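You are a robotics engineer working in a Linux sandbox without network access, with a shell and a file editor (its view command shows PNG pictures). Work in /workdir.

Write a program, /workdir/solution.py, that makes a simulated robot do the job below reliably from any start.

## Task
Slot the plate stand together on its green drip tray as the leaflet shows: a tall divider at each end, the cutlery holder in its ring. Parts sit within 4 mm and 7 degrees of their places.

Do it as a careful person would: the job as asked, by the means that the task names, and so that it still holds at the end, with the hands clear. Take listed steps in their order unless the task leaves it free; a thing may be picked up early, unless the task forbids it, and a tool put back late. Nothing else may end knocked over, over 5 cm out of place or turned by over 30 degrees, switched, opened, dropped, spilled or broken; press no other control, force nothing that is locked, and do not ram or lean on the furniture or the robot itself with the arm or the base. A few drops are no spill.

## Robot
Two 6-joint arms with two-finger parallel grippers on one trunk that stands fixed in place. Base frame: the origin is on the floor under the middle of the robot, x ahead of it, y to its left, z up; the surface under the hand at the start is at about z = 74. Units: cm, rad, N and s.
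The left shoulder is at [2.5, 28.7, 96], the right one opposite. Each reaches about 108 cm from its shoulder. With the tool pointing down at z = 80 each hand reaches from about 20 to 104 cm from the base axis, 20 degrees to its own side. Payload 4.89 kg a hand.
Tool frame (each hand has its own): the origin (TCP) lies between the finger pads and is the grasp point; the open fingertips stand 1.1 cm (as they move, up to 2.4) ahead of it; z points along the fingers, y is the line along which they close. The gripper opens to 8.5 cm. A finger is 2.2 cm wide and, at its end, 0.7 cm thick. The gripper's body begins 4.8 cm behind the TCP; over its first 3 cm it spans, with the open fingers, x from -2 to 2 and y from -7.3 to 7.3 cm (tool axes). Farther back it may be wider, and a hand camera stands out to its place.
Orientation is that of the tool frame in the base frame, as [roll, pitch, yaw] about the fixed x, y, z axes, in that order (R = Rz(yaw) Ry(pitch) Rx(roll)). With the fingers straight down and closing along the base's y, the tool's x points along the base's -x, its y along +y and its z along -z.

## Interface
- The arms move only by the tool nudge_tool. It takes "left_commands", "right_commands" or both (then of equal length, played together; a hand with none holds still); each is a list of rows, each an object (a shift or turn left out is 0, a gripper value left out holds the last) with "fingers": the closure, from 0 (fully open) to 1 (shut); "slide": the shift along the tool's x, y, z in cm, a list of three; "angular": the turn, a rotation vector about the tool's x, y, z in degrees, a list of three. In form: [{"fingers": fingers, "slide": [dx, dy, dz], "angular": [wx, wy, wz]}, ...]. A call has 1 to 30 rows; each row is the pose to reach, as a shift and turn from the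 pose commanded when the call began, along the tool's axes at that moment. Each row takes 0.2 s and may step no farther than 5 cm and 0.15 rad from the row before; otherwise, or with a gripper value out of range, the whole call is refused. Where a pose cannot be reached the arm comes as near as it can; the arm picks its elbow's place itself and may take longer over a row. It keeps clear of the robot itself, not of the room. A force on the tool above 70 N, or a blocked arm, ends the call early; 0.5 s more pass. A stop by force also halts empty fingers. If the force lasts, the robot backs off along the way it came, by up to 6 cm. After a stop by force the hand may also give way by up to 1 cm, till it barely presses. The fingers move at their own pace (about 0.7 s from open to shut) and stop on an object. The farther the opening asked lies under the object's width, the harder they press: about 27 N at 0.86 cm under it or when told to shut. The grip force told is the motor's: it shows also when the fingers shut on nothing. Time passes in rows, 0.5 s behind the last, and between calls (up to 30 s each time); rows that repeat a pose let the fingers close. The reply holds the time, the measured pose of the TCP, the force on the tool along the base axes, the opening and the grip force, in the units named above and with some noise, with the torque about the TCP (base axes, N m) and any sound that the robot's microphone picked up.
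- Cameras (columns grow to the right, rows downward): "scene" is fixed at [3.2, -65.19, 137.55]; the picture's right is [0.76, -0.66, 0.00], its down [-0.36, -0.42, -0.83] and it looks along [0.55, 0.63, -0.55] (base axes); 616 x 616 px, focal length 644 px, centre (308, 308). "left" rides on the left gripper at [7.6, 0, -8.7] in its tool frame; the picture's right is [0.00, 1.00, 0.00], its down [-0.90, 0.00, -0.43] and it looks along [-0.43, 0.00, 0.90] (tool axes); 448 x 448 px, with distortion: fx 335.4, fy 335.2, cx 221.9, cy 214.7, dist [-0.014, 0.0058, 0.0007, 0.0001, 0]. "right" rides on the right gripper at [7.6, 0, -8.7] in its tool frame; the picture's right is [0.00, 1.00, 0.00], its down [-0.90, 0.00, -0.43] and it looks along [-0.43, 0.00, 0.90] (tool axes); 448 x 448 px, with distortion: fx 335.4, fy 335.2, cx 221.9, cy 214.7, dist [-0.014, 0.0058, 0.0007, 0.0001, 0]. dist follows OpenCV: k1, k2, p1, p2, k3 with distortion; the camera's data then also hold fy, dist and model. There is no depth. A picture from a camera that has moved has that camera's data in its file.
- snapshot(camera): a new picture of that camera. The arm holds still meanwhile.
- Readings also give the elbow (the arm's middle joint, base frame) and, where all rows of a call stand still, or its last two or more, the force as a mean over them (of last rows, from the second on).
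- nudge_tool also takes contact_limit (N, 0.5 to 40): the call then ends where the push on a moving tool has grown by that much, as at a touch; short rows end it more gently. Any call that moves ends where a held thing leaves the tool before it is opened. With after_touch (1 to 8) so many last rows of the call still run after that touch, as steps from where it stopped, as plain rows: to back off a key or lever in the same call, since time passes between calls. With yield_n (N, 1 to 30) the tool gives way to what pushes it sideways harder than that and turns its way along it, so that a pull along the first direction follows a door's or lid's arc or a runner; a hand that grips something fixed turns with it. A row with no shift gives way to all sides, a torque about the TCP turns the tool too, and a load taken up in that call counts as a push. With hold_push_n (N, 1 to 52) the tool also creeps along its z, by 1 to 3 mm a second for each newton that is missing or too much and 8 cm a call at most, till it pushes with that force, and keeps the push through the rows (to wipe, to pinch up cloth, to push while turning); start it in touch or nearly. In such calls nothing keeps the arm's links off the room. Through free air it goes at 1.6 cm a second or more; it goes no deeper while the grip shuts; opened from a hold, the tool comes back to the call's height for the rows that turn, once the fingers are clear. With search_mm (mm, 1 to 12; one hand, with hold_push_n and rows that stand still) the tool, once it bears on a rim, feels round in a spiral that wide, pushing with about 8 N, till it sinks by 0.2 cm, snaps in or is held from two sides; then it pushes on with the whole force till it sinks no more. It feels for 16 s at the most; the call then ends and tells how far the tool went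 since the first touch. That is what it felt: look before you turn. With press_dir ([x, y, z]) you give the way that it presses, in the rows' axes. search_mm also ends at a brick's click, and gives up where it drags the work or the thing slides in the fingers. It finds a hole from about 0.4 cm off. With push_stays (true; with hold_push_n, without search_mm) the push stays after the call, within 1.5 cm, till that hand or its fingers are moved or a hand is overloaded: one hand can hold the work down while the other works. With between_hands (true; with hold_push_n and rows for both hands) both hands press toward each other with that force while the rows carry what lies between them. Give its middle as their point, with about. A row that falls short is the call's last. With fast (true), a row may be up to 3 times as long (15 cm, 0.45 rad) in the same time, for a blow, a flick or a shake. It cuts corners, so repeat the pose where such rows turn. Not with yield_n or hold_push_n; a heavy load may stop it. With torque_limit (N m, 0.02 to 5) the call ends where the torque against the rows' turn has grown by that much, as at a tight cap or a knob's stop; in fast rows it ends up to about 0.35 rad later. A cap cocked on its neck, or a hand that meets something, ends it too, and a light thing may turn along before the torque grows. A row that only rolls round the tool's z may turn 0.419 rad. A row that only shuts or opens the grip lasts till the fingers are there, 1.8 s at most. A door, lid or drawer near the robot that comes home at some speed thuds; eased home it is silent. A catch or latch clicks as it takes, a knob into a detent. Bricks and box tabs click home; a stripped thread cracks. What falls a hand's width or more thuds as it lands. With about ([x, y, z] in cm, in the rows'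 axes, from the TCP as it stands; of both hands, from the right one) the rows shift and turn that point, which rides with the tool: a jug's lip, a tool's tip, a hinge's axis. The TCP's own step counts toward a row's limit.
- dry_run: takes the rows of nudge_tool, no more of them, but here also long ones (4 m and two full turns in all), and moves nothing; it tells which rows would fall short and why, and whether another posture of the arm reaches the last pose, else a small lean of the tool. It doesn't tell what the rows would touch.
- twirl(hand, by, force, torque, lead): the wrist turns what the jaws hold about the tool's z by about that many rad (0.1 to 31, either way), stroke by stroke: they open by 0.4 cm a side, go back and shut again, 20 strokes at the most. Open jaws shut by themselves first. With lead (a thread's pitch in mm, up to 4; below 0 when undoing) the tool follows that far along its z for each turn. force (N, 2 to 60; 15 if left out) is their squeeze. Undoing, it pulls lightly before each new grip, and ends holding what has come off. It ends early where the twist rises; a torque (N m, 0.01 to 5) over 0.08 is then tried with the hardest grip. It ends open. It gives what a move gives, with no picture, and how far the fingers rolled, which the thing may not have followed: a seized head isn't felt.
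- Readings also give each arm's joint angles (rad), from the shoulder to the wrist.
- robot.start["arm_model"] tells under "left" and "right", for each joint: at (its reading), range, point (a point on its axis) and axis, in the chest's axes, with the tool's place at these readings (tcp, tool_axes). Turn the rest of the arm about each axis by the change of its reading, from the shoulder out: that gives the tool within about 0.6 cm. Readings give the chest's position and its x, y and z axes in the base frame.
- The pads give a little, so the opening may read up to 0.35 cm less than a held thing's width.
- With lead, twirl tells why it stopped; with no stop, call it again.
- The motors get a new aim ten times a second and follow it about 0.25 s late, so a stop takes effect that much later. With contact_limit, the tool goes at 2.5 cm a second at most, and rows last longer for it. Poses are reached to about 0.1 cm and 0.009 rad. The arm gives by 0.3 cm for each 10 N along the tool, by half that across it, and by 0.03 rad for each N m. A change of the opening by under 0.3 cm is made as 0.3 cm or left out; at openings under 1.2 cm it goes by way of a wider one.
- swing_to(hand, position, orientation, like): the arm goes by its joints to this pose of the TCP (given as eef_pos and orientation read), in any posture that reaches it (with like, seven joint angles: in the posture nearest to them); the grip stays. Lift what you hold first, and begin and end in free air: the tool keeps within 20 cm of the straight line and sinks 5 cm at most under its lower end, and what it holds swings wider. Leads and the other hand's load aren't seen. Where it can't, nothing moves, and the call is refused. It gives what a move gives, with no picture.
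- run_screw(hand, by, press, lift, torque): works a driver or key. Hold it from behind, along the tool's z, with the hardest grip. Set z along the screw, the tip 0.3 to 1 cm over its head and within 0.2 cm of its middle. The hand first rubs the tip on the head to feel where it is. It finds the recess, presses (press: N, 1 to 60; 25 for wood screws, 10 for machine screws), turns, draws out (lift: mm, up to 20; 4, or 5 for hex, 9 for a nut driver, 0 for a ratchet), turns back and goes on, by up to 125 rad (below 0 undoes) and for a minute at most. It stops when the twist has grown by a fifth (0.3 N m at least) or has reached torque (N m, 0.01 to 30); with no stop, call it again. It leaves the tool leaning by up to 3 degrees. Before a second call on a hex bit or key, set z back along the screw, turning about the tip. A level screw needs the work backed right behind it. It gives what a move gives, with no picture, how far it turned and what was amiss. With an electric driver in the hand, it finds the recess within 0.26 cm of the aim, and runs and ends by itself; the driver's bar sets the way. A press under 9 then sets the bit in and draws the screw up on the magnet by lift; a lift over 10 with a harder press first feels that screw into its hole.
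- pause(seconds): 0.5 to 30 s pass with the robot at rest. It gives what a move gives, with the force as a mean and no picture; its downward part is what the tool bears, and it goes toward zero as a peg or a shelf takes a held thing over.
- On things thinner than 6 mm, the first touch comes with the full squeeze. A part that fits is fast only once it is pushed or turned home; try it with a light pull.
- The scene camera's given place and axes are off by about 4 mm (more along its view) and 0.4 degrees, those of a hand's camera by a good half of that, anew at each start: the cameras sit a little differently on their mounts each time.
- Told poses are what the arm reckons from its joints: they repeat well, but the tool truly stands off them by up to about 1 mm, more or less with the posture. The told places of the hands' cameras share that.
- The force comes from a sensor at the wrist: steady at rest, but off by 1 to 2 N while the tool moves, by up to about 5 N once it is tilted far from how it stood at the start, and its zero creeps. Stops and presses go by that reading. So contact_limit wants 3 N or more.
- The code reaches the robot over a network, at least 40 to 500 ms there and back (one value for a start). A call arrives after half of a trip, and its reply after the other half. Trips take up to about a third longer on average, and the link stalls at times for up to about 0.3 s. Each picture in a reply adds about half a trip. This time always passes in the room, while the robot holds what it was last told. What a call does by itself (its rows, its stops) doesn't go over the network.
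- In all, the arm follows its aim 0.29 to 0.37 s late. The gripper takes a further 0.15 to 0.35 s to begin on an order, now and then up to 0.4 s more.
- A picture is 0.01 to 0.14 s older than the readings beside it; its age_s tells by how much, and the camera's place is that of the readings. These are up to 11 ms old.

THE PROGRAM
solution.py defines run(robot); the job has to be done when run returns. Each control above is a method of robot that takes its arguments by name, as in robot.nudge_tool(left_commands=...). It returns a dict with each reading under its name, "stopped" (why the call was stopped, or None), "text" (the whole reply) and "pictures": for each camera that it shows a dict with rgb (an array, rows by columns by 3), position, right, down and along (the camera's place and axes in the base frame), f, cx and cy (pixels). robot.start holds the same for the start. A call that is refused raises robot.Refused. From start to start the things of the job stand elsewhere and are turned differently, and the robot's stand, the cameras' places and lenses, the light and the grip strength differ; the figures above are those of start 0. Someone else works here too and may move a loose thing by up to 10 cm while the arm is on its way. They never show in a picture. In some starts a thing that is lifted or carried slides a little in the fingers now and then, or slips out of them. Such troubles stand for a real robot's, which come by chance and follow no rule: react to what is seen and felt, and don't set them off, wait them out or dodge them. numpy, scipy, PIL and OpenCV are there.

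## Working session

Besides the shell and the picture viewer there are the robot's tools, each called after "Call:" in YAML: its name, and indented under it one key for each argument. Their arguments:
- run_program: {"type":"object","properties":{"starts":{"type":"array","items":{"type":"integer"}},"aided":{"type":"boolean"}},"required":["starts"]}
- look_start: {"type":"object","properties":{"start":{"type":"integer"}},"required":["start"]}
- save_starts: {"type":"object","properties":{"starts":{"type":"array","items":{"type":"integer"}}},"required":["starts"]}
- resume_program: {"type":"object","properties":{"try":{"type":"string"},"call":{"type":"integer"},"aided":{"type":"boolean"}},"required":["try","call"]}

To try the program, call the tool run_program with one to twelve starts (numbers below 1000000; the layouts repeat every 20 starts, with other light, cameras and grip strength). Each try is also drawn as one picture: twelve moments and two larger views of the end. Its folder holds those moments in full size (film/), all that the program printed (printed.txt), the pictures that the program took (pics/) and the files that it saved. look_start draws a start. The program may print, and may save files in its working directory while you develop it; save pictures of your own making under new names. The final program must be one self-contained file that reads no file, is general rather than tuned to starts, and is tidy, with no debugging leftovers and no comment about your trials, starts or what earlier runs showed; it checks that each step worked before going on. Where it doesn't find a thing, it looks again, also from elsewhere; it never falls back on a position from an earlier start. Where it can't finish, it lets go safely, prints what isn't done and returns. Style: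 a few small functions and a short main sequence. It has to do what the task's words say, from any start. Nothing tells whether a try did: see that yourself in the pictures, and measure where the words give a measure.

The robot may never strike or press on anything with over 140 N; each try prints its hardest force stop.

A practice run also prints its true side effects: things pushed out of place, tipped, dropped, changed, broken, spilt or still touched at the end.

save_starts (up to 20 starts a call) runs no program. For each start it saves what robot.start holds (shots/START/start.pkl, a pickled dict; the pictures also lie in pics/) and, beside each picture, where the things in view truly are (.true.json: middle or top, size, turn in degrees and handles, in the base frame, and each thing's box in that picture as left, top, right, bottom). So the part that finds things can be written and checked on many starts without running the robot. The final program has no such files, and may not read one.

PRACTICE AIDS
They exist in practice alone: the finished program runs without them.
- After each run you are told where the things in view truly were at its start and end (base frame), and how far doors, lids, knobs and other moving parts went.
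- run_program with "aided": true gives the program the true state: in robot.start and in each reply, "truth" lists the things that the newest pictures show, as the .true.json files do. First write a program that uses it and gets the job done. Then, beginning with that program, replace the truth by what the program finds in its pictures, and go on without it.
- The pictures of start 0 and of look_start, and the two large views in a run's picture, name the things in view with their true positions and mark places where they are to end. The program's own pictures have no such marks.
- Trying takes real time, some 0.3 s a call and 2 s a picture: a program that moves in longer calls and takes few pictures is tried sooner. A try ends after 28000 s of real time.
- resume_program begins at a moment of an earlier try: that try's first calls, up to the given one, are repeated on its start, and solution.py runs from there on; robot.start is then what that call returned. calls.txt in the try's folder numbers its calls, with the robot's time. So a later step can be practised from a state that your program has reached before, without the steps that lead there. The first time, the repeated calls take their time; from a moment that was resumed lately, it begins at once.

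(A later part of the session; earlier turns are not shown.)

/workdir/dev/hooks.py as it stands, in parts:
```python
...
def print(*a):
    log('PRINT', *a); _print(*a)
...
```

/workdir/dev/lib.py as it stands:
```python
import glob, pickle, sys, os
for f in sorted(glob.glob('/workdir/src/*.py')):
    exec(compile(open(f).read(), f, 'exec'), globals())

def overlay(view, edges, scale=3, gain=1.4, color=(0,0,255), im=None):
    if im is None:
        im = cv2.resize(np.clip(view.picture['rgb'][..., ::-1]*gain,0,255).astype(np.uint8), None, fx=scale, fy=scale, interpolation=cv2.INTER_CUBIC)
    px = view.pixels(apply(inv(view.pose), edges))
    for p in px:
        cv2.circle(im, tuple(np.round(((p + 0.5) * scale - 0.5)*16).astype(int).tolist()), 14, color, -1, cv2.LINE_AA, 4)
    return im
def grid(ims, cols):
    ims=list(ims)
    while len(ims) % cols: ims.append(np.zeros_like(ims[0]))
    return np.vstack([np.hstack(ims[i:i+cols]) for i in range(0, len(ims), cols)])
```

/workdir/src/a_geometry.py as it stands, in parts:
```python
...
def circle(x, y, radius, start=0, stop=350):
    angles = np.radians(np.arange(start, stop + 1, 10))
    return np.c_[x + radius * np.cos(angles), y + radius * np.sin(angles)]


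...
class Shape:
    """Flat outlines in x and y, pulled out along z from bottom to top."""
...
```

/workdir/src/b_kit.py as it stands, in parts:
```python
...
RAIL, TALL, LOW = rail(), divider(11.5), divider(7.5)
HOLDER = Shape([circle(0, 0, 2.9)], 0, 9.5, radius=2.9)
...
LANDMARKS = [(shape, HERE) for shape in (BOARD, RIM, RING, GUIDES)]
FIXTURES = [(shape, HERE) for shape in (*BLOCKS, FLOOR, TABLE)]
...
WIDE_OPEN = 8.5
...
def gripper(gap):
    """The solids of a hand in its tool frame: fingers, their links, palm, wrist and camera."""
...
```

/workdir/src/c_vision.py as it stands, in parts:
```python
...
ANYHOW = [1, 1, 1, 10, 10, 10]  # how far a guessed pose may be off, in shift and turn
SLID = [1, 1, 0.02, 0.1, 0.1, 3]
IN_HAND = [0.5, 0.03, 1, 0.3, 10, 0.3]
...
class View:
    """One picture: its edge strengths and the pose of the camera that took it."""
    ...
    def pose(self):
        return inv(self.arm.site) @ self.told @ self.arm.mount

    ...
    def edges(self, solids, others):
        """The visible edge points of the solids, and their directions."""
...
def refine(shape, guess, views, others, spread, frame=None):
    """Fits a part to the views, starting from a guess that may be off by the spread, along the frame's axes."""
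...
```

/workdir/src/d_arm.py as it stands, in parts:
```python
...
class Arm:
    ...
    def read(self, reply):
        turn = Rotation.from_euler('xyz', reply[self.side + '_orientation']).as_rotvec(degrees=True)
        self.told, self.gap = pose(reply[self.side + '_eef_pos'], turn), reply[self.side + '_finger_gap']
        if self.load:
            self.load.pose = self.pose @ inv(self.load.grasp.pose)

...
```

```bash
cd /workdir && ls runs/011_start5 | head -30; grep -v dry runs/011_start5/log.txt | cut -c1-220
```

```text
calls.txt
detect_0039.pkl
film
film.png
fit_0527.pkl
fit_0537.pkl
log.txt
pics
printed.txt
solution.py
[21 22s] calibrate right 5 True [68.81 -7.   75.07] [  0.   0. -90.] [  0.01   0.02 -90.13] [ 0.15  0.18 -0.15] [ 0.1  -0.15 -0.16]
[39 42s] calibrate left 5 True [68.91 -7.06 75.22] [  0.   0. -90.] [  0.02   0.01 -89.91] [-0.03  0.11  0.33] [ 0.04  0.03 -0.  ]
[39 42s]    best rail n=1 views=10 ev=544 share=0.61 moved [0.02 0.   0.03] 0.2deg ERR [ 0.01  0.01 -0.1 ] yaw -90.0 tilt 0 
[39 42s]    best rail n=1 views=10 ev=555 share=0.65 moved [0.   0.   0.02] 0.0deg ERR [ 0.02  0.03 -0.11] yaw -90.0 tilt 0 
[39 42s]    best tall divider n=1 views=10 ev=367 share=0.73 moved [ 0.02 -0.    0.03] 0.1deg ERR [-0.04 -0.02 -0.06] yaw -90.0 tilt 0 
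[39 42s]    best tall divider n=1 views=10 ev=280 share=0.76 moved [0.   0.03 0.  ] 0.1deg ERR [-0.02 -0.01 -0.09] yaw -90.0 tilt 0 
[39 42s]    best low divider n=1 views=10 ev=289 share=0.72 moved [-0.01 -0.01  0.02] 0.1deg ERR [ 0.05  0.01 -0.06] yaw -90.0 tilt 0 
[39 42s]    best low divider n=1 views=10 ev=290 share=0.80 moved [-0.  0. -0.] 0.1deg ERR [ 0.07 -0.   -0.07] yaw -90.0 tilt 0 
[39 42s]    best low divider n=1 views=10 ev=290 share=0.80 moved [ 0.01 -0.01  0.01] 0.1deg ERR [ 0.07 -0.01 -0.07] yaw -90.0 tilt 0 
[39 42s]    best low divider n=1 views=10 ev=285 share=0.82 moved [-0.   -0.03  0.01] 0.1deg ERR [ 0.05  0.   -0.06] yaw -90.0 tilt 0 
[39 42s]    best low divider n=1 views=10 ev=259 share=0.82 moved [0.01 0.04 0.01] 0.2deg ERR [ 0.13 -0.   -0.06] yaw -90.0 tilt 0 
[39 42s]    best low divider n=1 views=10 ev=205 share=0.86 moved [-0.02  0.06 -0.  ] 0.1deg ERR [ 0.15  0.02 -0.07] yaw -90.0 tilt 0 
[39 42s]    best cutlery holder n=12 views=5 ev=87 share=0.53 moved [-0.95 -1.06 -0.42] 71.2deg ERR [-0.02 -0.04 -0.08] yaw -170.0 tilt 0 
[39 42s] detect cutlery holder 5 views [ 31.11 -16.86   0.01] [   1.   -0. -151.] ERR [-0.02 -0.04 -0.08] yaw -170.0 tilt 0 2.0s
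[39 42s] ===== rail [-3.6  4.5  0.4]
[40 42s] plan rail ('right', 'w', 1.0, 'tip', array([ 0. ,  0.8, -0. ]), 'z', array([ 0.,  0., -1.]), 'x', array([1., 0., 0.]), 0.05) 0.2s
[44 55s]    best rail n=1 views=1 ev=60 share=0.75 moved [ 0.15 -0.18  0.  ] 0.0deg ERR [-0.17 -0.14 -0.1 ] yaw -90.0 tilt 0 
[54 71s]    best rail n=6 views=2 ev=54 share=0.66 moved [-0.12 -0.13  0.01] 0.9deg ERR [-0.09 -0.04  0.05] yaw -90.0 tilt 0 
[56 75s]    stop stopped in row 8 (right hand): the force on the tool changed by as much as was asked; the  [-0.6, 0.1, 1.0] [-0.1, 0.1, -0.8] []
[57 77s] PRINT the rail did not enter its seat; trying again
[62 79s]    best rail n=6 views=2 ev=59 share=0.67 moved [-0.09 -0.02  0.07] 0.7deg ERR [-0.15  0.09  0.05] yaw -89.0 tilt 1 
[64 83s]    stop stopped in row 10 (right hand): the force on the tool changed by as much as was asked; the [-0.7, 0.1, 0.8] [-0.2, 0.1, 0.9] []
[64 83s]    withdraw right part at [-3.71  4.48  0.6 ] gap 1.0
[70 88s]    best rail n=2 views=2 ev=186 share=0.77 moved [-0.16 -0.    0.3 ] 1.0deg ERR [-0.12  0.14  0.17] yaw -90.0 tilt 0 
[70 88s] ===== rail [-3.6 -4.5  0.4]
[71 88s] plan rail ('right', 'w', 1.0, 'tip', array([-0. ,  0.8,  0. ]), 'z', array([ 0.,  0., -1.]), 'x', array([1., 0., 0.]), 0.05) 0.2s
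[75 95s]    best rail n=1 views=1 ev=58 share=0.73 moved [-0.05 -0.18 -0.  ] 0.0deg ERR [-0.16  0.08 -0.11] yaw -90.0 tilt 0 
[84 110s]    best rail n=6 views=2 ev=58 share=0.69 moved [ 0.11 -0.12  0.02] 1.1deg ERR [-0.12 -0.1   0.01] yaw -90.0 tilt 0 
[86 114s]    stop stopped in row 10 (right hand): the force on the tool changed by as much as was asked; the [-0.8, 0.4, 0.9] [-0.1, -0.1, 0.7] []
[86 114s]    withdraw right part at [-3.58 -4.51  0.5 ] gap 1.0
[92 119s]    best rail n=2 views=2 ev=188 share=0.78 moved [-0.19 -0.02  0.26] 1.5deg ERR [-0.15  0.09  0.13] yaw -90.0 tilt 0 
[92 119s] ===== tall divider [-14.1   0.    1.2]
[93 119s] plan tall divider ('right', 'w', 0.8, 'tip', array([-0. ,  6.9, -0. ]), 'z', array([ 0., -0., -1.]), 'x', array([-0., -1.,  0.]), 0.3) 0.2s
[97 127s]    best tall divider n=1 views=1 ev=39 share=0.92 moved [-0.07  0.1   0.  ] 0.1deg ERR [ 0.06  0.04 -0.06] yaw -90.0 tilt 0 
[108 145s]    best tall divider n=6 views=2 ev=83 share=0.81 moved [ 0.04 -0.04  0.04] 0.4deg ERR [ 0.08  0.02 -0.04] yaw -90.0 tilt 0 
[110 151s]    stop stopped in row 17 (right hand): the force on the tool changed by as much as was asked; the [-0.5, 0.0, 0.4] [0.0, 0.0, 0.5] []
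[110 151s]    withdraw right part at [-14.08   0.06   1.26] gap 0.8
[116 156s]    best tall divider n=2 views=2 ev=118 share=0.87 moved [0.01 0.03 0.06] 0.3deg ERR [-0.01  0.02 -0.01] yaw -90.0 tilt 0 
[116 156s] ===== tall divider [6.9 0.  1.2]
[117 156s] plan tall divider ('right', 'w', 0.8, 'tip', array([-0. ,  6.9,  0. ]), 'z', array([-0.,  0., -1.]), 'x', array([-0., -1., -0.]), 0.3) 0.2s
[120 163s]    best tall divider n=1 views=1 ev=38 share=0.89 moved [-0.05  0.06  0.  ] 0.0deg ERR [ 0.04  0.03 -0.09] yaw -90.0 tilt 0 
[129 178s]    best tall divider n=6 views=2 ev=81 share=0.79 moved [ 0.06 -0.04  0.08] 0.5deg ERR [-0.07 -0.04 -0.02] yaw -90.0 tilt 0 
[132 185s]    stop stopped in row 17 (right hand): the force on the tool changed by as much as was asked; the [-0.6, 0.2, 1.2] [0.1, 0.2, 0.9] []
[132 185s]    withdraw right part at [ 6.9  -0.01  1.25] gap 0.8
[139 191s]    best tall divider n=2 views=2 ev=130 share=0.88 moved [ 0.   -0.01  0.07] 0.4deg ERR [-0.01 -0.07 -0.01] yaw -90.0 tilt 0 
[139 191s] ===== low divider [3.9 0.  1.2]
[319 191s] plan low divider ('left', 'w', 0.8, 'tip', array([-4.5,  4.9,  0. ]), 'z', array([-0.  ,  0.57, -0.82]), 'x', array([ 0.  , -0.82, -0.57]), 3.57) 2.6s
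[322 215s]    best low divider n=1 views=1 ev=35 share=0.89 moved [ 0.04 -0.28 -0.  ] 0.0deg ERR [-0.23 -0.04 -0.06] yaw -90.0 tilt 0 
[334 234s]    best low divider n=6 views=2 ev=64 share=0.72 moved [0.07 0.22 0.08] 0.5deg ERR [-0.11 -0.08 -0.01] yaw -90.0 tilt 0 
[338 241s]    withdraw left part at [ 3.96 -0.02  3.52] gap 0.8
[344 247s]    best low divider n=2 views=2 ev=56 share=0.90 moved [ 0.05 -0.05  0.18] 0.7deg ERR [ 0.   -0.05  0.1 ] yaw -90.0 tilt 0 
[344 247s] ===== low divider [0.9 0.  1.2]
[345 247s] plan low divider ('left', 'w', 0.8, 'tip', array([-0. ,  3.9,  0. ]), 'z', array([-0., -0., -1.]), 'x', array([ 0., -1.,  0.]), 0.2) 0.2s
[351 256s]    best low divider n=1 views=1 ev=38 share=0.90 moved [ 0.04 -0.1   0.  ] 0.1deg ERR [-0.03 -0.04 -0.07] yaw -90.0 tilt 0 
[362 275s]    best low divider n=6 views=2 ev=65 share=0.76 moved [0.03 0.1  0.13] 0.5deg ERR [-0.04 -0.   -0.01] yaw -90.0 tilt 0 
[365 281s]    withdraw left part at [0.87 0.02 2.81] gap 0.8
[371 287s]    best low divider n=2 views=2 ev=117 share=0.91 moved [-0.11 -0.01  0.18] 1.0deg ERR [-0.08 -0.06  0.1 ] yaw -90.0 tilt 0 
[371 287s] ===== low divider [-2.1  0.   1.2]
[372 287s] plan low divider ('left', 'w', 0.8, 'tip', array([-0. ,  3.9, -0. ]), 'z', array([ 0., -0., -1.]), 'x', array([ 0., -1.,  0.]), 0.2) 0.2s
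[378 296s]    best low divider n=1 views=1 ev=40 share=0.92 moved [ 0.05 -0.09  0.  ] 0.2deg ERR [-0.02 -0.06 -0.06] yaw -90.0 tilt 0 
[390 317s]    best low divider n=6 views=2 ev=65 share=0.76 moved [0.05 0.01 0.12] 0.4deg ERR [-0.11 -0.08  0.01] yaw -90.0 tilt 0 
[394 324s]    stop stopped in row 13 (left hand): the force on the tool changed by as much as was asked; the  [-1.1, -0.5, -0.6] [-0.8, -0.7, 0.7] []
[394 324s]    withdraw left part at [-2.06  0.02  2.98] gap 0.8
[400 330s]    best low divider n=2 views=2 ev=119 share=0.90 moved [-0.03 -0.04  0.22] 0.9deg ERR [-0.1  -0.03  0.14] yaw -90.0 tilt 0 
[400 330s] ===== low divider [-5.1  0.   1.2]
[401 330s] plan low divider ('left', 'w', 0.8, 'tip', array([-0. ,  3.9,  0. ]), 'z', array([-0., -0., -1.]), 'x', array([ 0., -1.,  0.]), 0.2) 0.2s
[407 339s]    best low divider n=1 views=1 ev=40 share=0.91 moved [ 0.04 -0.07  0.  ] 0.1deg ERR [-0.03 -0.04 -0.06] yaw -90.0 tilt 0 
[419 359s]    best low divider n=6 views=2 ev=67 share=0.77 moved [0.04 0.02 0.15] 0.4deg ERR [-0.08 -0.1   0.03] yaw -90.0 tilt 0 
[423 368s]    stop stopped in row 17 (left hand): the force on the tool changed by as much as was asked; the  [0.0, -0.3, 1.2] [-0.9, -1.0, 0.9] []
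[423 368s]    withdraw left part at [-5.1   0.05  1.41] gap 0.8
[429 373s]    best low divider n=2 views=2 ev=119 share=0.91 moved [-0.08 -0.01  0.23] 1.1deg ERR [-0.06 -0.09  0.15] yaw -90.0 tilt 0 
[429 373s] ===== low divider [-8.1  0.   1.2]
[430 373s] plan low divider ('left', 'w', 0.8, 'tip', array([-0. ,  3.9, -0. ]), 'z', array([ 0., -0., -1.]), 'x', array([-0., -1.,  0.]), 0.2) 0.2s
[435 382s]    best low divider n=1 views=1 ev=39 share=0.90 moved [ 0.06 -0.13  0.  ] 0.1deg ERR [ 0.   -0.06 -0.05] yaw -90.0 tilt 0 
[445 399s]    best low divider n=6 views=2 ev=65 share=0.75 moved [0.02 0.02 0.06] 0.6deg ERR [-0.09 -0.05  0.02] yaw -90.0 tilt 0 
[448 406s]    withdraw left part at [-8.1  -0.02  2.37] gap 0.8
[454 411s]    best low divider n=2 views=2 ev=113 share=0.89 moved [ 0.27 -0.05  0.19] 1.8deg ERR [-0.11 -0.16  0.11] yaw -90.0 tilt 0 
[454 411s] ===== low divider [-11.1   0.    1.2]
[455 411s] plan low divider ('left', 'w', 0.8, 'tip', array([0. , 4.9, 0. ]), 'z', array([ 0., -0., -1.]), 'x', array([ 0., -1.,  0.]), 1.2) 0.8s
[460 420s]    best low divider n=1 views=1 ev=40 share=0.92 moved [ 0.08 -0.15  0.  ] 0.2deg ERR [ 0.   -0.05 -0.07] yaw -90.0 tilt 0 
[470 439s]    best low divider n=6 views=2 ev=58 share=0.69 moved [0.05 0.01 0.22] 0.4deg ERR [-0.07 -0.03  0.07] yaw -90.0 tilt 0 
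[470 439s] PRINT the low divider has turned in the fingers; trying again
[482 444s] plan low divider ('right', 'w', 0.8, 'tip', array([-4.5,  4.4, -0. ]), 'z', array([ 0.23,  0.74, -0.63]), 'x', array([ 0.25, -0.67, -0.7 ]), 3.38) 0.7s
[487 451s]    best low divider n=6 views=2 ev=64 share=0.65 moved [ 0.06  0.06 -0.04] 0.9deg ERR [ 0.01  0.02 -0.05] yaw -90.0 tilt 20 
[496 451s] plan low divider ('right', 'w', 0.8, 'tip', array([-4.5,  4.4, -0. ]), 'z', array([ 0.24,  0.73, -0.64]), 'x', array([ 0.26, -0.68, -0.69]), 3.38) 0.7s
[502 464s]    withdraw left part at [ 1.31 -9.95 18.44] gap 0.8
[512 478s]    best low divider n=6 views=2 ev=74 share=0.79 moved [0.05 0.11 0.  ] 0.9deg ERR [ 0.04 -0.04 -0.11] yaw -90.0 tilt 1 
[515 484s]    withdraw right part at [-11.1    0.02   3.57] gap 0.8
[522 490s]    best low divider n=2 views=2 ev=54 share=0.87 moved [0.03 0.08 0.06] 0.9deg ERR [ 0.06 -0.02 -0.02] yaw -90.0 tilt 0 
[522 490s] ===== cutlery holder [13.3  0.   0.4]
[523 490s] plan cutlery holder ('right', 'w', 5.8, 'tip', array([-0.  , -0.  ,  4.55]), 'z', array([ 0.01,  0.  , -1.  ]), 'x', array([-0.01, -1.  , -0.  ]), 0.4) 0.0s
[527 498s]    best cutlery holder n=1 views=1 ev=25 share=0.62 moved [-0.04  0.17 -0.03] 0.5deg ERR [ 0.15 -0.   -0.1 ] yaw -170.0 tilt 0 
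[537 516s]    best cutlery holder n=6 views=2 ev=19 share=0.51 moved [-0.24  0.01 -0.45] 3.1deg ERR [-0.01  0.03 -0.57] yaw -109.0 tilt 1 
[541 523s]    stop stopped in row 10 (right hand): the force on the tool changed by as much as was asked; the [-0.6, -0.3, 0.2] [0.7, 1.1, 0.1] []
[541 523s]    withdraw right part at [13.25  0.04  1.18] gap 5.8
[547 528s]    best cutlery holder n=2 views=2 ev=42 share=0.69 moved [-0.2   0.01 -0.08] 1.4deg ERR [-0.13  0.11 -0.17] yaw -94.0 tilt 0 
[550 536s] cpu 20.404217437
```

View /workdir/start0/pics/000_scene.png

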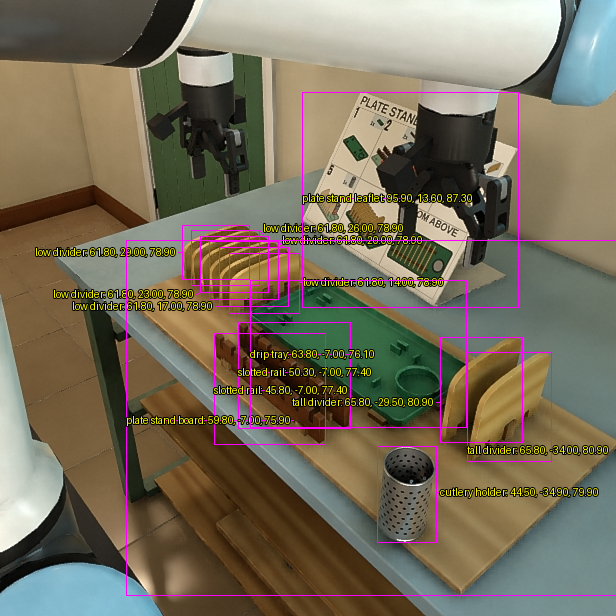

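```bash
cd /workdir && cat >> dev/lib.py <<'EOF'

class _A:
    pass
SH = dict(RAIL=RAIL, TALL=TALL, LOW=LOW, HOLDER=HOLDER)
def load(path):
    d = pickle.load(open(path, 'rb'))
    views = []
    for v in d['views']:
        a = _A(); a.site, a.mount, a.side = v['site'], v['mount'], v['side']
        (p0, g0), (p1, g1) = v['hands']
        sol = lambda p, g: [(s, p @ q) for s, q in gripper(round(min(g, WIDE_OPEN), 1))]
        view = View(v['picture'], a, sol(p0, g0)[:2] + sol(p1, g1))
        view.truth, view.tools, view.n = v['truth'], v['hands'], v['n']
        views.append(view)
    others = [(SH[s], p) for s, p in d['others']] + LANDMARKS + FIXTURES
    return SH[d['shape']], d['guesses'], views, others, d['result']
EOF
cat > /tmp/a.py <<'EOF'
exec(open('/workdir/dev/lib.py').read())
ims=[]
for f in ['runs/011_start5/fit_0527.pkl','runs/011_start5/fit_0537.pkl']:
    shape,guesses,views,others,res=load(f)
    for v in views:
        im=overlay(v,v.edges([(shape,res)],others)[0],scale=2)
        im=overlay(v,v.edges(others[:-5],others[-5:]+[(shape,res)])[0],scale=2,color=(255,255,0),im=im)
        ims.append(im)
cv2.imwrite('m0.png',grid(ims,2))
EOF
python /tmp/a.py
```

```text
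(no output)
```

View /workdir/m0.png

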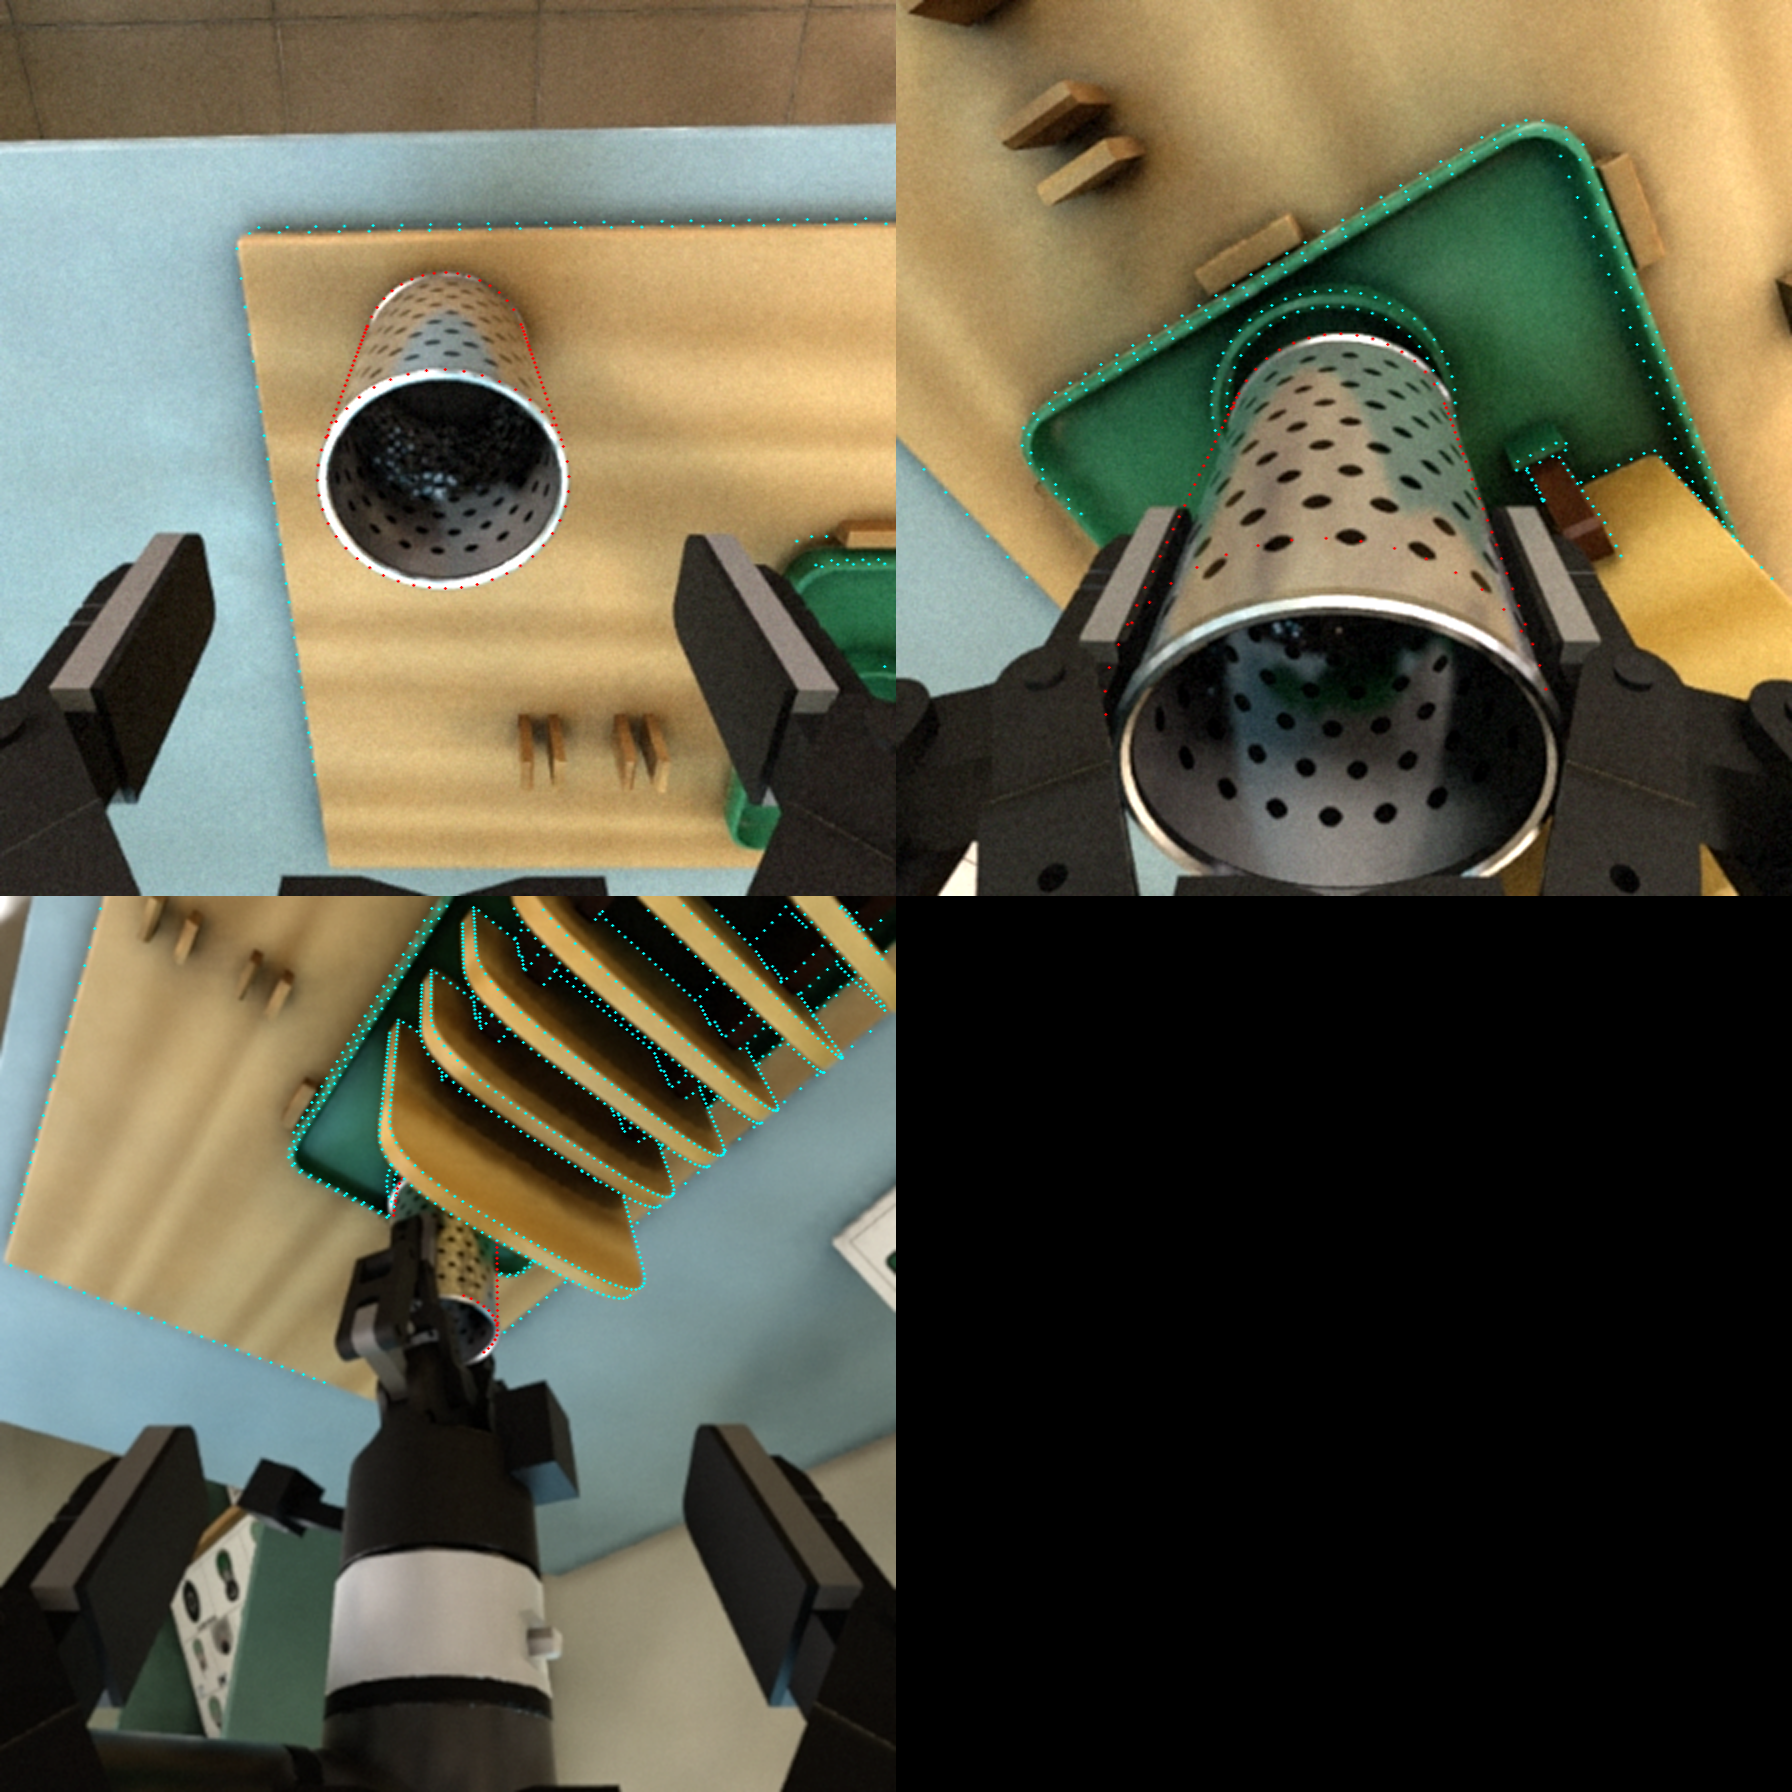

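```bash
cd /workdir && cat > /tmp/a.py <<'EOF'
exec(open('/workdir/dev/lib.py').read())
np.set_printoptions(precision=2,suppress=True)
ims=[]
shape,guesses,views,others,res=load('runs/011_start5/fit_0537.pkl')
tool=views[0].tools[0][0]
for g in guesses:
    s=refine(shape,g,views,others,IN_HAND,tool)
    print(g[:3,3],s.evidence,s.share,s.pose[:3,3],s.pose[:3,2])
g=guesses[0]
s=refine(shape,g,views,others,IN_HAND,tool)
for p in (g,s.pose):
  for v in views:
    im=overlay(v,v.edges([(shape,p)],others)[0],scale=2)
    ims.append(im)
cv2.imwrite('m0.png',grid(ims,2))
EOF
python /tmp/a.py
```

```text
[13.26 -0.05  3.76] 17.0382465268598 0.4967199299814553 [13.21 -0.1   4.08] [ 0.02 -0.    1.  ]
[11.89  0.73  3.95] 6.589023281845521 0.3856765558885266 [11.71  0.79  3.22] [ 0.21 -0.11  0.97]
[14.62 -0.84  3.96] 6.056668134285189 0.3722234883428359 [14.26 -0.57  4.  ] [-0.17  0.1   0.98]
[13.26 -0.06  2.76] 18.576007473456713 0.5127445823745083 [13.02 -0.04  3.32] [ 0.05 -0.01  1.  ]
[11.89  0.73  2.95] 2.8696109053819217 0.33903688238735696 [11.74  0.82  2.8 ] [ 0.21 -0.12  0.97]
[14.62 -0.84  2.96] 9.648893410665377 0.4149887285453352 [14.23 -0.58  2.7 ] [-0.18  0.1   0.98]
```

View /workdir/m0.png

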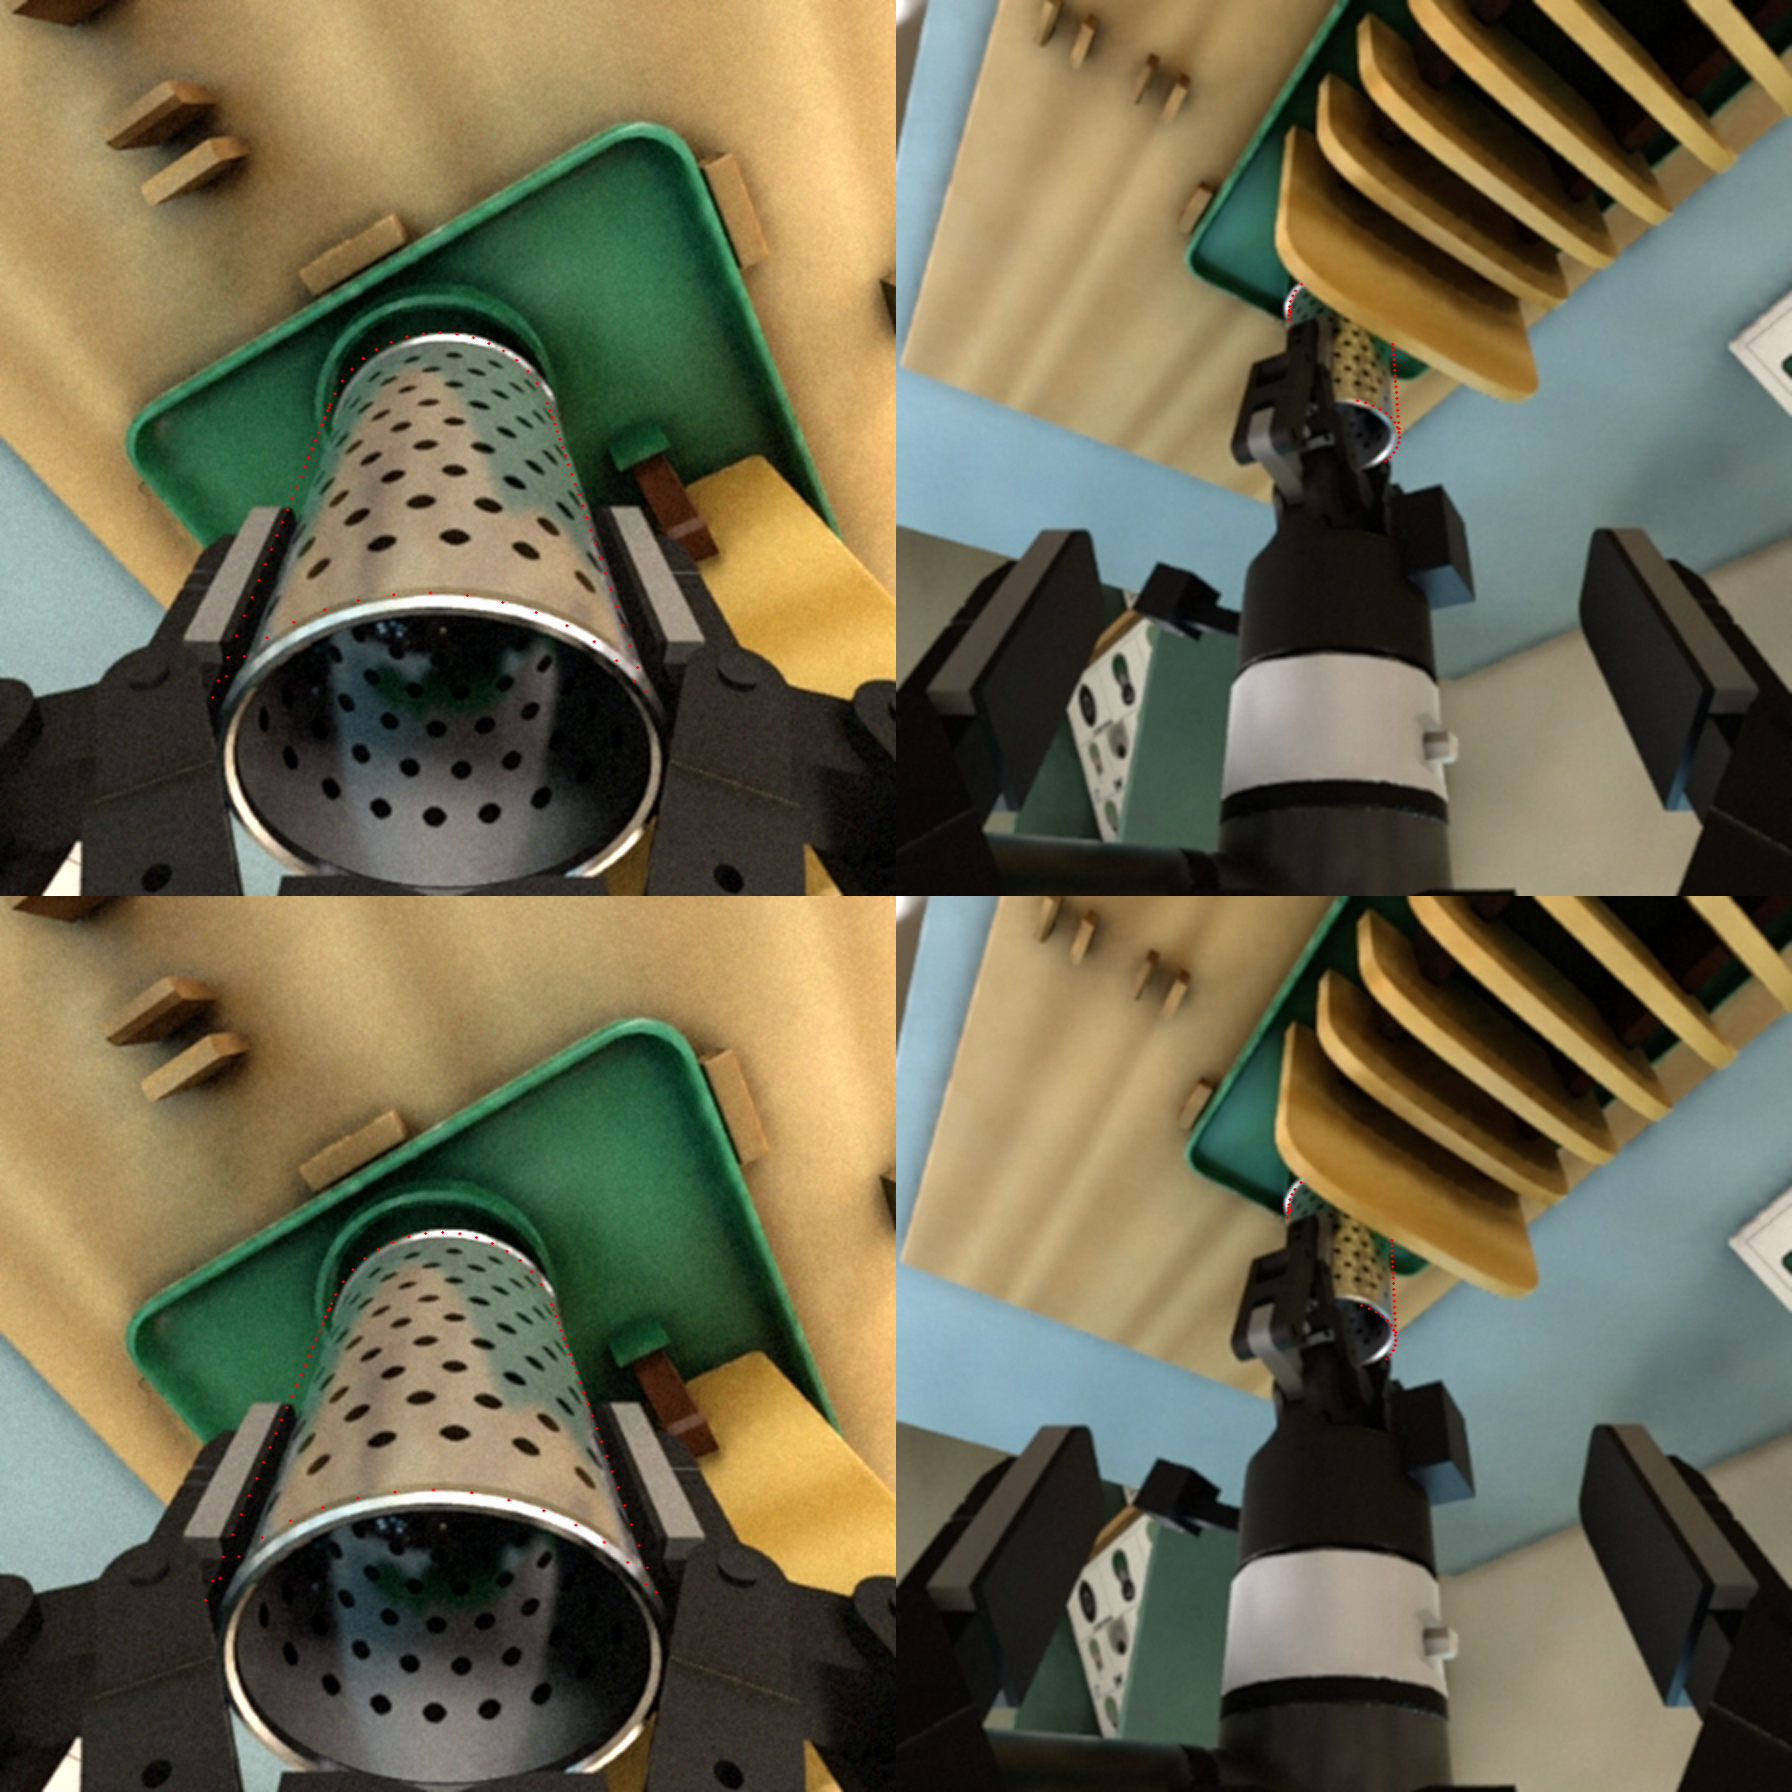

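```bash
cd /workdir && cat > /tmp/a.py <<'EOF'
exec(open('/workdir/dev/lib.py').read())
np.set_printoptions(precision=2,suppress=True)
D=[load(f'runs/011_start5/{f}.pkl') for f in ('detect_0039','fit_0527','fit_0537')]
for rim,fl,top,bot in product((2.9,2.85,2.8),(2.85,2.8,2.75),(9.5,9.4),(0,0.1)):
    H=Shape([circle(0,0,rim)],bot,top,radius=fl)
    out=[]
    for i,(shape,guesses,views,others,res) in enumerate(D):
        g=res if i<2 else guesses[0]
        s=refine(H,g,views,others,*([ANYHOW] if i==0 else [SLID] if i==1 else [IN_HAND,views[0].tools[0][0]]))
        out.append(f'{s.share:.2f} {s.pose[:3,3]}')
    print(rim,fl,top,bot,*out)
v=D[2][2][0]
cv2.imwrite('m0.png',cv2.resize(v.picture['rgb'][150:448,80:370,::-1],None,fx=4,fy=4,interpolation=cv2.INTER_CUBIC))
EOF
python /tmp/a.py
```

```text
2.9 2.85 9.5 0 0.63 [ 31.07 -16.9    0.  ] 0.82 [ 31.07 -16.7   -0.03] 0.48 [13.12 -0.07  3.77]
2.9 2.85 9.5 0.1 0.64 [ 31.03 -16.87  -0.01] 0.76 [ 31.08 -16.71  -0.03] 0.48 [13.16 -0.09  3.84]
2.9 2.85 9.4 0 0.64 [ 31.03 -16.87   0.09] 0.79 [ 31.09 -16.66  -0.01] 0.51 [13.12 -0.07  3.81]
2.9 2.85 9.4 0.1 0.61 [ 30.96 -16.87   0.07] 0.77 [ 31.09 -16.66  -0.01] 0.50 [13.14 -0.07  3.83]
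2.9 2.8 9.5 0 0.63 [ 31.07 -16.9    0.  ] 0.82 [ 31.07 -16.7   -0.03] 0.56 [13.13 -0.06  3.79]
2.9 2.8 9.5 0.1 0.63 [ 31.03 -16.87  -0.01] 0.76 [ 31.08 -16.71  -0.03] 0.55 [13.15 -0.07  3.79]
2.9 2.8 9.4 0 0.63 [ 31.02 -16.87   0.08] 0.79 [ 31.09 -16.66  -0.01] 0.59 [13.14 -0.07  3.82]
2.9 2.8 9.4 0.1 0.62 [ 30.97 -16.88   0.07] 0.77 [ 31.09 -16.66  -0.01] 0.58 [13.15 -0.07  3.82]
2.9 2.75 9.5 0 0.63 [ 31.07 -16.9    0.  ] 0.82 [ 31.07 -16.7   -0.03] 0.56 [13.13 -0.06  3.79]
2.9 2.75 9.5 0.1 0.63 [ 31.03 -16.87  -0.01] 0.76 [ 31.08 -16.71  -0.03] 0.55 [13.15 -0.07  3.79]
2.9 2.75 9.4 0 0.63 [ 31.02 -16.87   0.08] 0.79 [ 31.09 -16.66  -0.01] 0.59 [13.14 -0.07  3.82]
2.9 2.75 9.4 0.1 0.62 [ 30.97 -16.88   0.07] 0.77 [ 31.09 -16.66  -0.01] 0.58 [13.15 -0.07  3.82]
2.85 2.85 9.5 0 0.55 [ 30.98 -16.77  -0.13] 0.67 [ 31.08 -16.72   0.  ] 0.56 [13.28 -0.18  4.19]
2.85 2.85 9.5 0.1 0.53 [ 31.05 -16.82  -0.13] 0.65 [ 31.08 -16.73   0.01] 0.57 [13.3  -0.19  4.2 ]
2.85 2.85 9.4 0 0.53 [ 31.06 -16.81  -0.03] 0.57 [ 31.07 -16.73  -0.01] 0.56 [13.29 -0.19  4.23]
2.85 2.85 9.4 0.1 0.53 [ 30.98 -16.78  -0.06] 0.56 [ 31.08 -16.73  -0.01] 0.55 [13.31 -0.2   4.24]
2.85 2.8 9.5 0 0.62 [ 30.72 -16.36  -0.12] 0.78 [ 31.08 -16.73   0.01] 0.63 [13.18 -0.07  3.71]
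2.85 2.8 9.5 0.1 0.60 [ 30.95 -16.75  -0.13] 0.77 [ 31.09 -16.74   0.01] 0.63 [13.2  -0.07  3.73]
2.85 2.8 9.4 0 0.61 [ 30.94 -16.75  -0.03] 0.66 [ 31.09 -16.73  -0.01] 0.65 [13.2  -0.07  3.84]
2.85 2.8 9.4 0.1 0.62 [ 30.93 -16.74  -0.04] 0.65 [ 31.09 -16.74  -0.01] 0.64 [13.22 -0.1   3.84]
2.85 2.75 9.5 0 0.62 [ 30.7  -16.36  -0.12] 0.78 [ 31.08 -16.73   0.01] 0.63 [13.18 -0.07  3.71]
2.85 2.75 9.5 0.1 0.61 [ 30.94 -16.75  -0.12] 0.77 [ 31.09 -16.74   0.01] 0.63 [13.2  -0.07  3.73]
2.85 2.75 9.4 0 0.61 [ 30.94 -16.74  -0.02] 0.66 [ 31.09 -16.73  -0.01] 0.65 [13.2  -0.07  3.84]
2.85 2.75 9.4 0.1 0.61 [ 30.91 -16.74  -0.03] 0.65 [ 31.09 -16.74  -0.01] 0.64 [13.22 -0.1   3.84]
2.8 2.85 9.5 0 0.59 [ 31.15 -16.92  -0.08] 0.56 [ 30.99 -16.81  -0.01] 0.54 [13.3  -0.19  4.02]
2.8 2.85 9.5 0.1 0.58 [ 31.14 -16.94  -0.11] 0.61 [ 30.98 -16.66  -0.04] 0.58 [13.33 -0.2   4.03]
2.8 2.85 9.4 0 0.59 [ 31.1  -16.91  -0.15] 0.65 [ 31.12 -16.77  -0.01] 0.58 [13.33 -0.2   4.13]
2.8 2.85 9.4 0.1 0.59 [ 31.12 -16.91  -0.15] 0.64 [ 31.12 -16.78  -0.01] 0.59 [13.36 -0.21  4.14]
2.8 2.8 9.5 0 0.61 [ 31.12 -16.95  -0.08] 0.67 [ 31.11 -16.8   -0.03] 0.54 [13.22 -0.12  3.67]
2.8 2.8 9.5 0.1 0.59 [ 31.08 -16.97  -0.11] 0.58 [ 30.96 -16.71  -0.03] 0.53 [13.23 -0.13  3.68]
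2.8 2.8 9.4 0 0.60 [ 30.97 -16.94  -0.16] 0.67 [ 31.11 -16.77  -0.01] 0.53 [13.23 -0.14  3.78]
2.8 2.8 9.4 0.1 0.60 [ 31.02 -16.91  -0.16] 0.66 [ 31.11 -16.78  -0.01] 0.53 [13.26 -0.16  3.8 ]
2.8 2.75 9.5 0 0.75 [ 31.04 -16.66  -0.1 ] 0.81 [ 31.13 -16.8   -0.03] 0.68 [13.24 -0.1   3.77]
2.8 2.75 9.5 0.1 0.68 [ 30.94 -16.81  -0.11] 0.67 [ 30.96 -16.72  -0.03] 0.70 [13.27 -0.12  3.76]
2.8 2.75 9.4 0 0.72 [ 30.9  -16.89  -0.16] 0.79 [ 31.13 -16.77  -0.01] 0.73 [13.25 -0.1   3.79]
2.8 2.75 9.4 0.1 0.68 [ 30.89 -16.89  -0.16] 0.78 [ 31.13 -16.77  -0.01] 0.73 [13.28 -0.11  3.79]
```

```bash
cd /workdir && cat > /tmp/a.py <<'EOF'
exec(open('/workdir/dev/lib.py').read())
np.set_printoptions(precision=2,suppress=True)
D=[load(f'runs/011_start5/{f}.pkl') for f in ('detect_0039','fit_0527','fit_0537')]
for rim,fl,inner in product((2.9,2.87),(2.82,2.78,2.74),(None,2.72,2.66)):
    H=Shape([circle(0,0,fl)],0,9.5,radius=fl)
    n=len(H.rims)//2
    top=H.rims[:n].copy()
    H.rims[:,:2]*=rim/fl
    if inner:
        top[:,:2]*=inner/fl
        H.rims=np.vstack([H.rims,top]);H.tangents=np.vstack([H.tangents,H.tangents[:n]])
    out=[]
    for i,(shape,guesses,views,others,res) in enumerate(D):
        g=res if i<2 else guesses[0]
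        s=refine(H,g,views,others,*([ANYHOW] if i==0 else [SLID] if i==1 else [IN_HAND,views[0].tools[0][0]]))
        out.append(f'{s.share:.2f} {s.evidence:.0f} {s.pose[:3,3]}')
    print(rim,fl,inner,*out)
EOF
python /tmp/a.py
```

```text
2.9 2.82 None 0.57 99 [ 31.11 -16.9    0.01] 0.72 30 [ 31.07 -16.69  -0.04] 0.71 33 [13.17 -0.22  3.87]
2.9 2.82 2.72 0.62 144 [ 31.1  -16.94  -0.1 ] 0.77 50 [ 31.07 -16.69  -0.05] 0.62 34 [13.19 -0.22  3.95]
2.9 2.82 2.66 0.65 193 [ 31.04 -16.87   0.01] 0.71 49 [ 31.06 -16.71  -0.01] 0.58 30 [13.17 -0.22  3.87]
2.9 2.78 None 0.58 105 [ 31.06 -16.91   0.  ] 0.71 30 [ 31.07 -16.7   -0.03] 0.65 30 [13.17 -0.2   3.83]
2.9 2.78 2.72 0.63 150 [ 31.03 -16.99  -0.1 ] 0.77 51 [ 31.07 -16.69  -0.05] 0.59 33 [13.16 -0.18  3.78]
2.9 2.78 2.66 0.66 197 [ 31.03 -16.88   0.01] 0.71 49 [ 31.07 -16.72  -0.01] 0.60 34 [13.15 -0.22  3.8 ]
2.9 2.74 None 0.57 102 [ 31.06 -16.91   0.  ] 0.69 28 [ 31.08 -16.7   -0.03] 0.54 22 [13.16 -0.07  3.8 ]
2.9 2.74 2.72 0.63 148 [ 31.   -16.97  -0.1 ] 0.75 48 [ 31.07 -16.69  -0.05] 0.53 27 [13.14 -0.08  3.87]
2.9 2.74 2.66 0.65 192 [ 31.03 -16.88   0.01] 0.70 47 [ 31.07 -16.72  -0.01] 0.54 27 [13.13 -0.09  3.85]
2.87 2.82 None 0.57 92 [ 31.11 -16.89  -0.02] 0.72 32 [ 31.08 -16.71  -0.01] 0.52 18 [13.17 -0.16  3.73]
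2.87 2.82 2.72 0.62 148 [ 31.09 -16.94  -0.13] 0.76 52 [ 31.08 -16.7   -0.03] 0.65 37 [13.2  -0.21  3.89]
2.87 2.82 2.66 0.65 192 [ 31.03 -16.83  -0.  ] 0.76 54 [ 31.08 -16.72   0.01] 0.56 28 [13.19 -0.22  3.81]
2.87 2.78 None 0.56 99 [ 31.   -16.91  -0.03] 0.72 33 [ 31.08 -16.71  -0.01] 0.60 27 [13.18 -0.15  3.77]
2.87 2.78 2.72 0.63 152 [ 31.   -16.94  -0.14] 0.76 53 [ 31.08 -16.7   -0.03] 0.61 36 [13.16 -0.12  3.75]
2.87 2.78 2.66 0.65 194 [ 31.   -16.87  -0.  ] 0.75 54 [ 31.08 -16.72   0.01] 0.54 27 [13.17 -0.14  3.76]
2.87 2.74 None 0.56 96 [ 31.02 -16.93  -0.02] 0.69 31 [ 31.09 -16.71  -0.01] 0.57 25 [13.17 -0.07  3.78]
2.87 2.74 2.72 0.63 151 [ 31.01 -16.94  -0.13] 0.75 50 [ 31.08 -16.7   -0.03] 0.60 34 [13.17 -0.1   3.86]
2.87 2.74 2.66 0.65 189 [ 31.01 -16.87  -0.  ] 0.74 52 [ 31.08 -16.73   0.01] 0.56 30 [13.16 -0.11  3.83]
```

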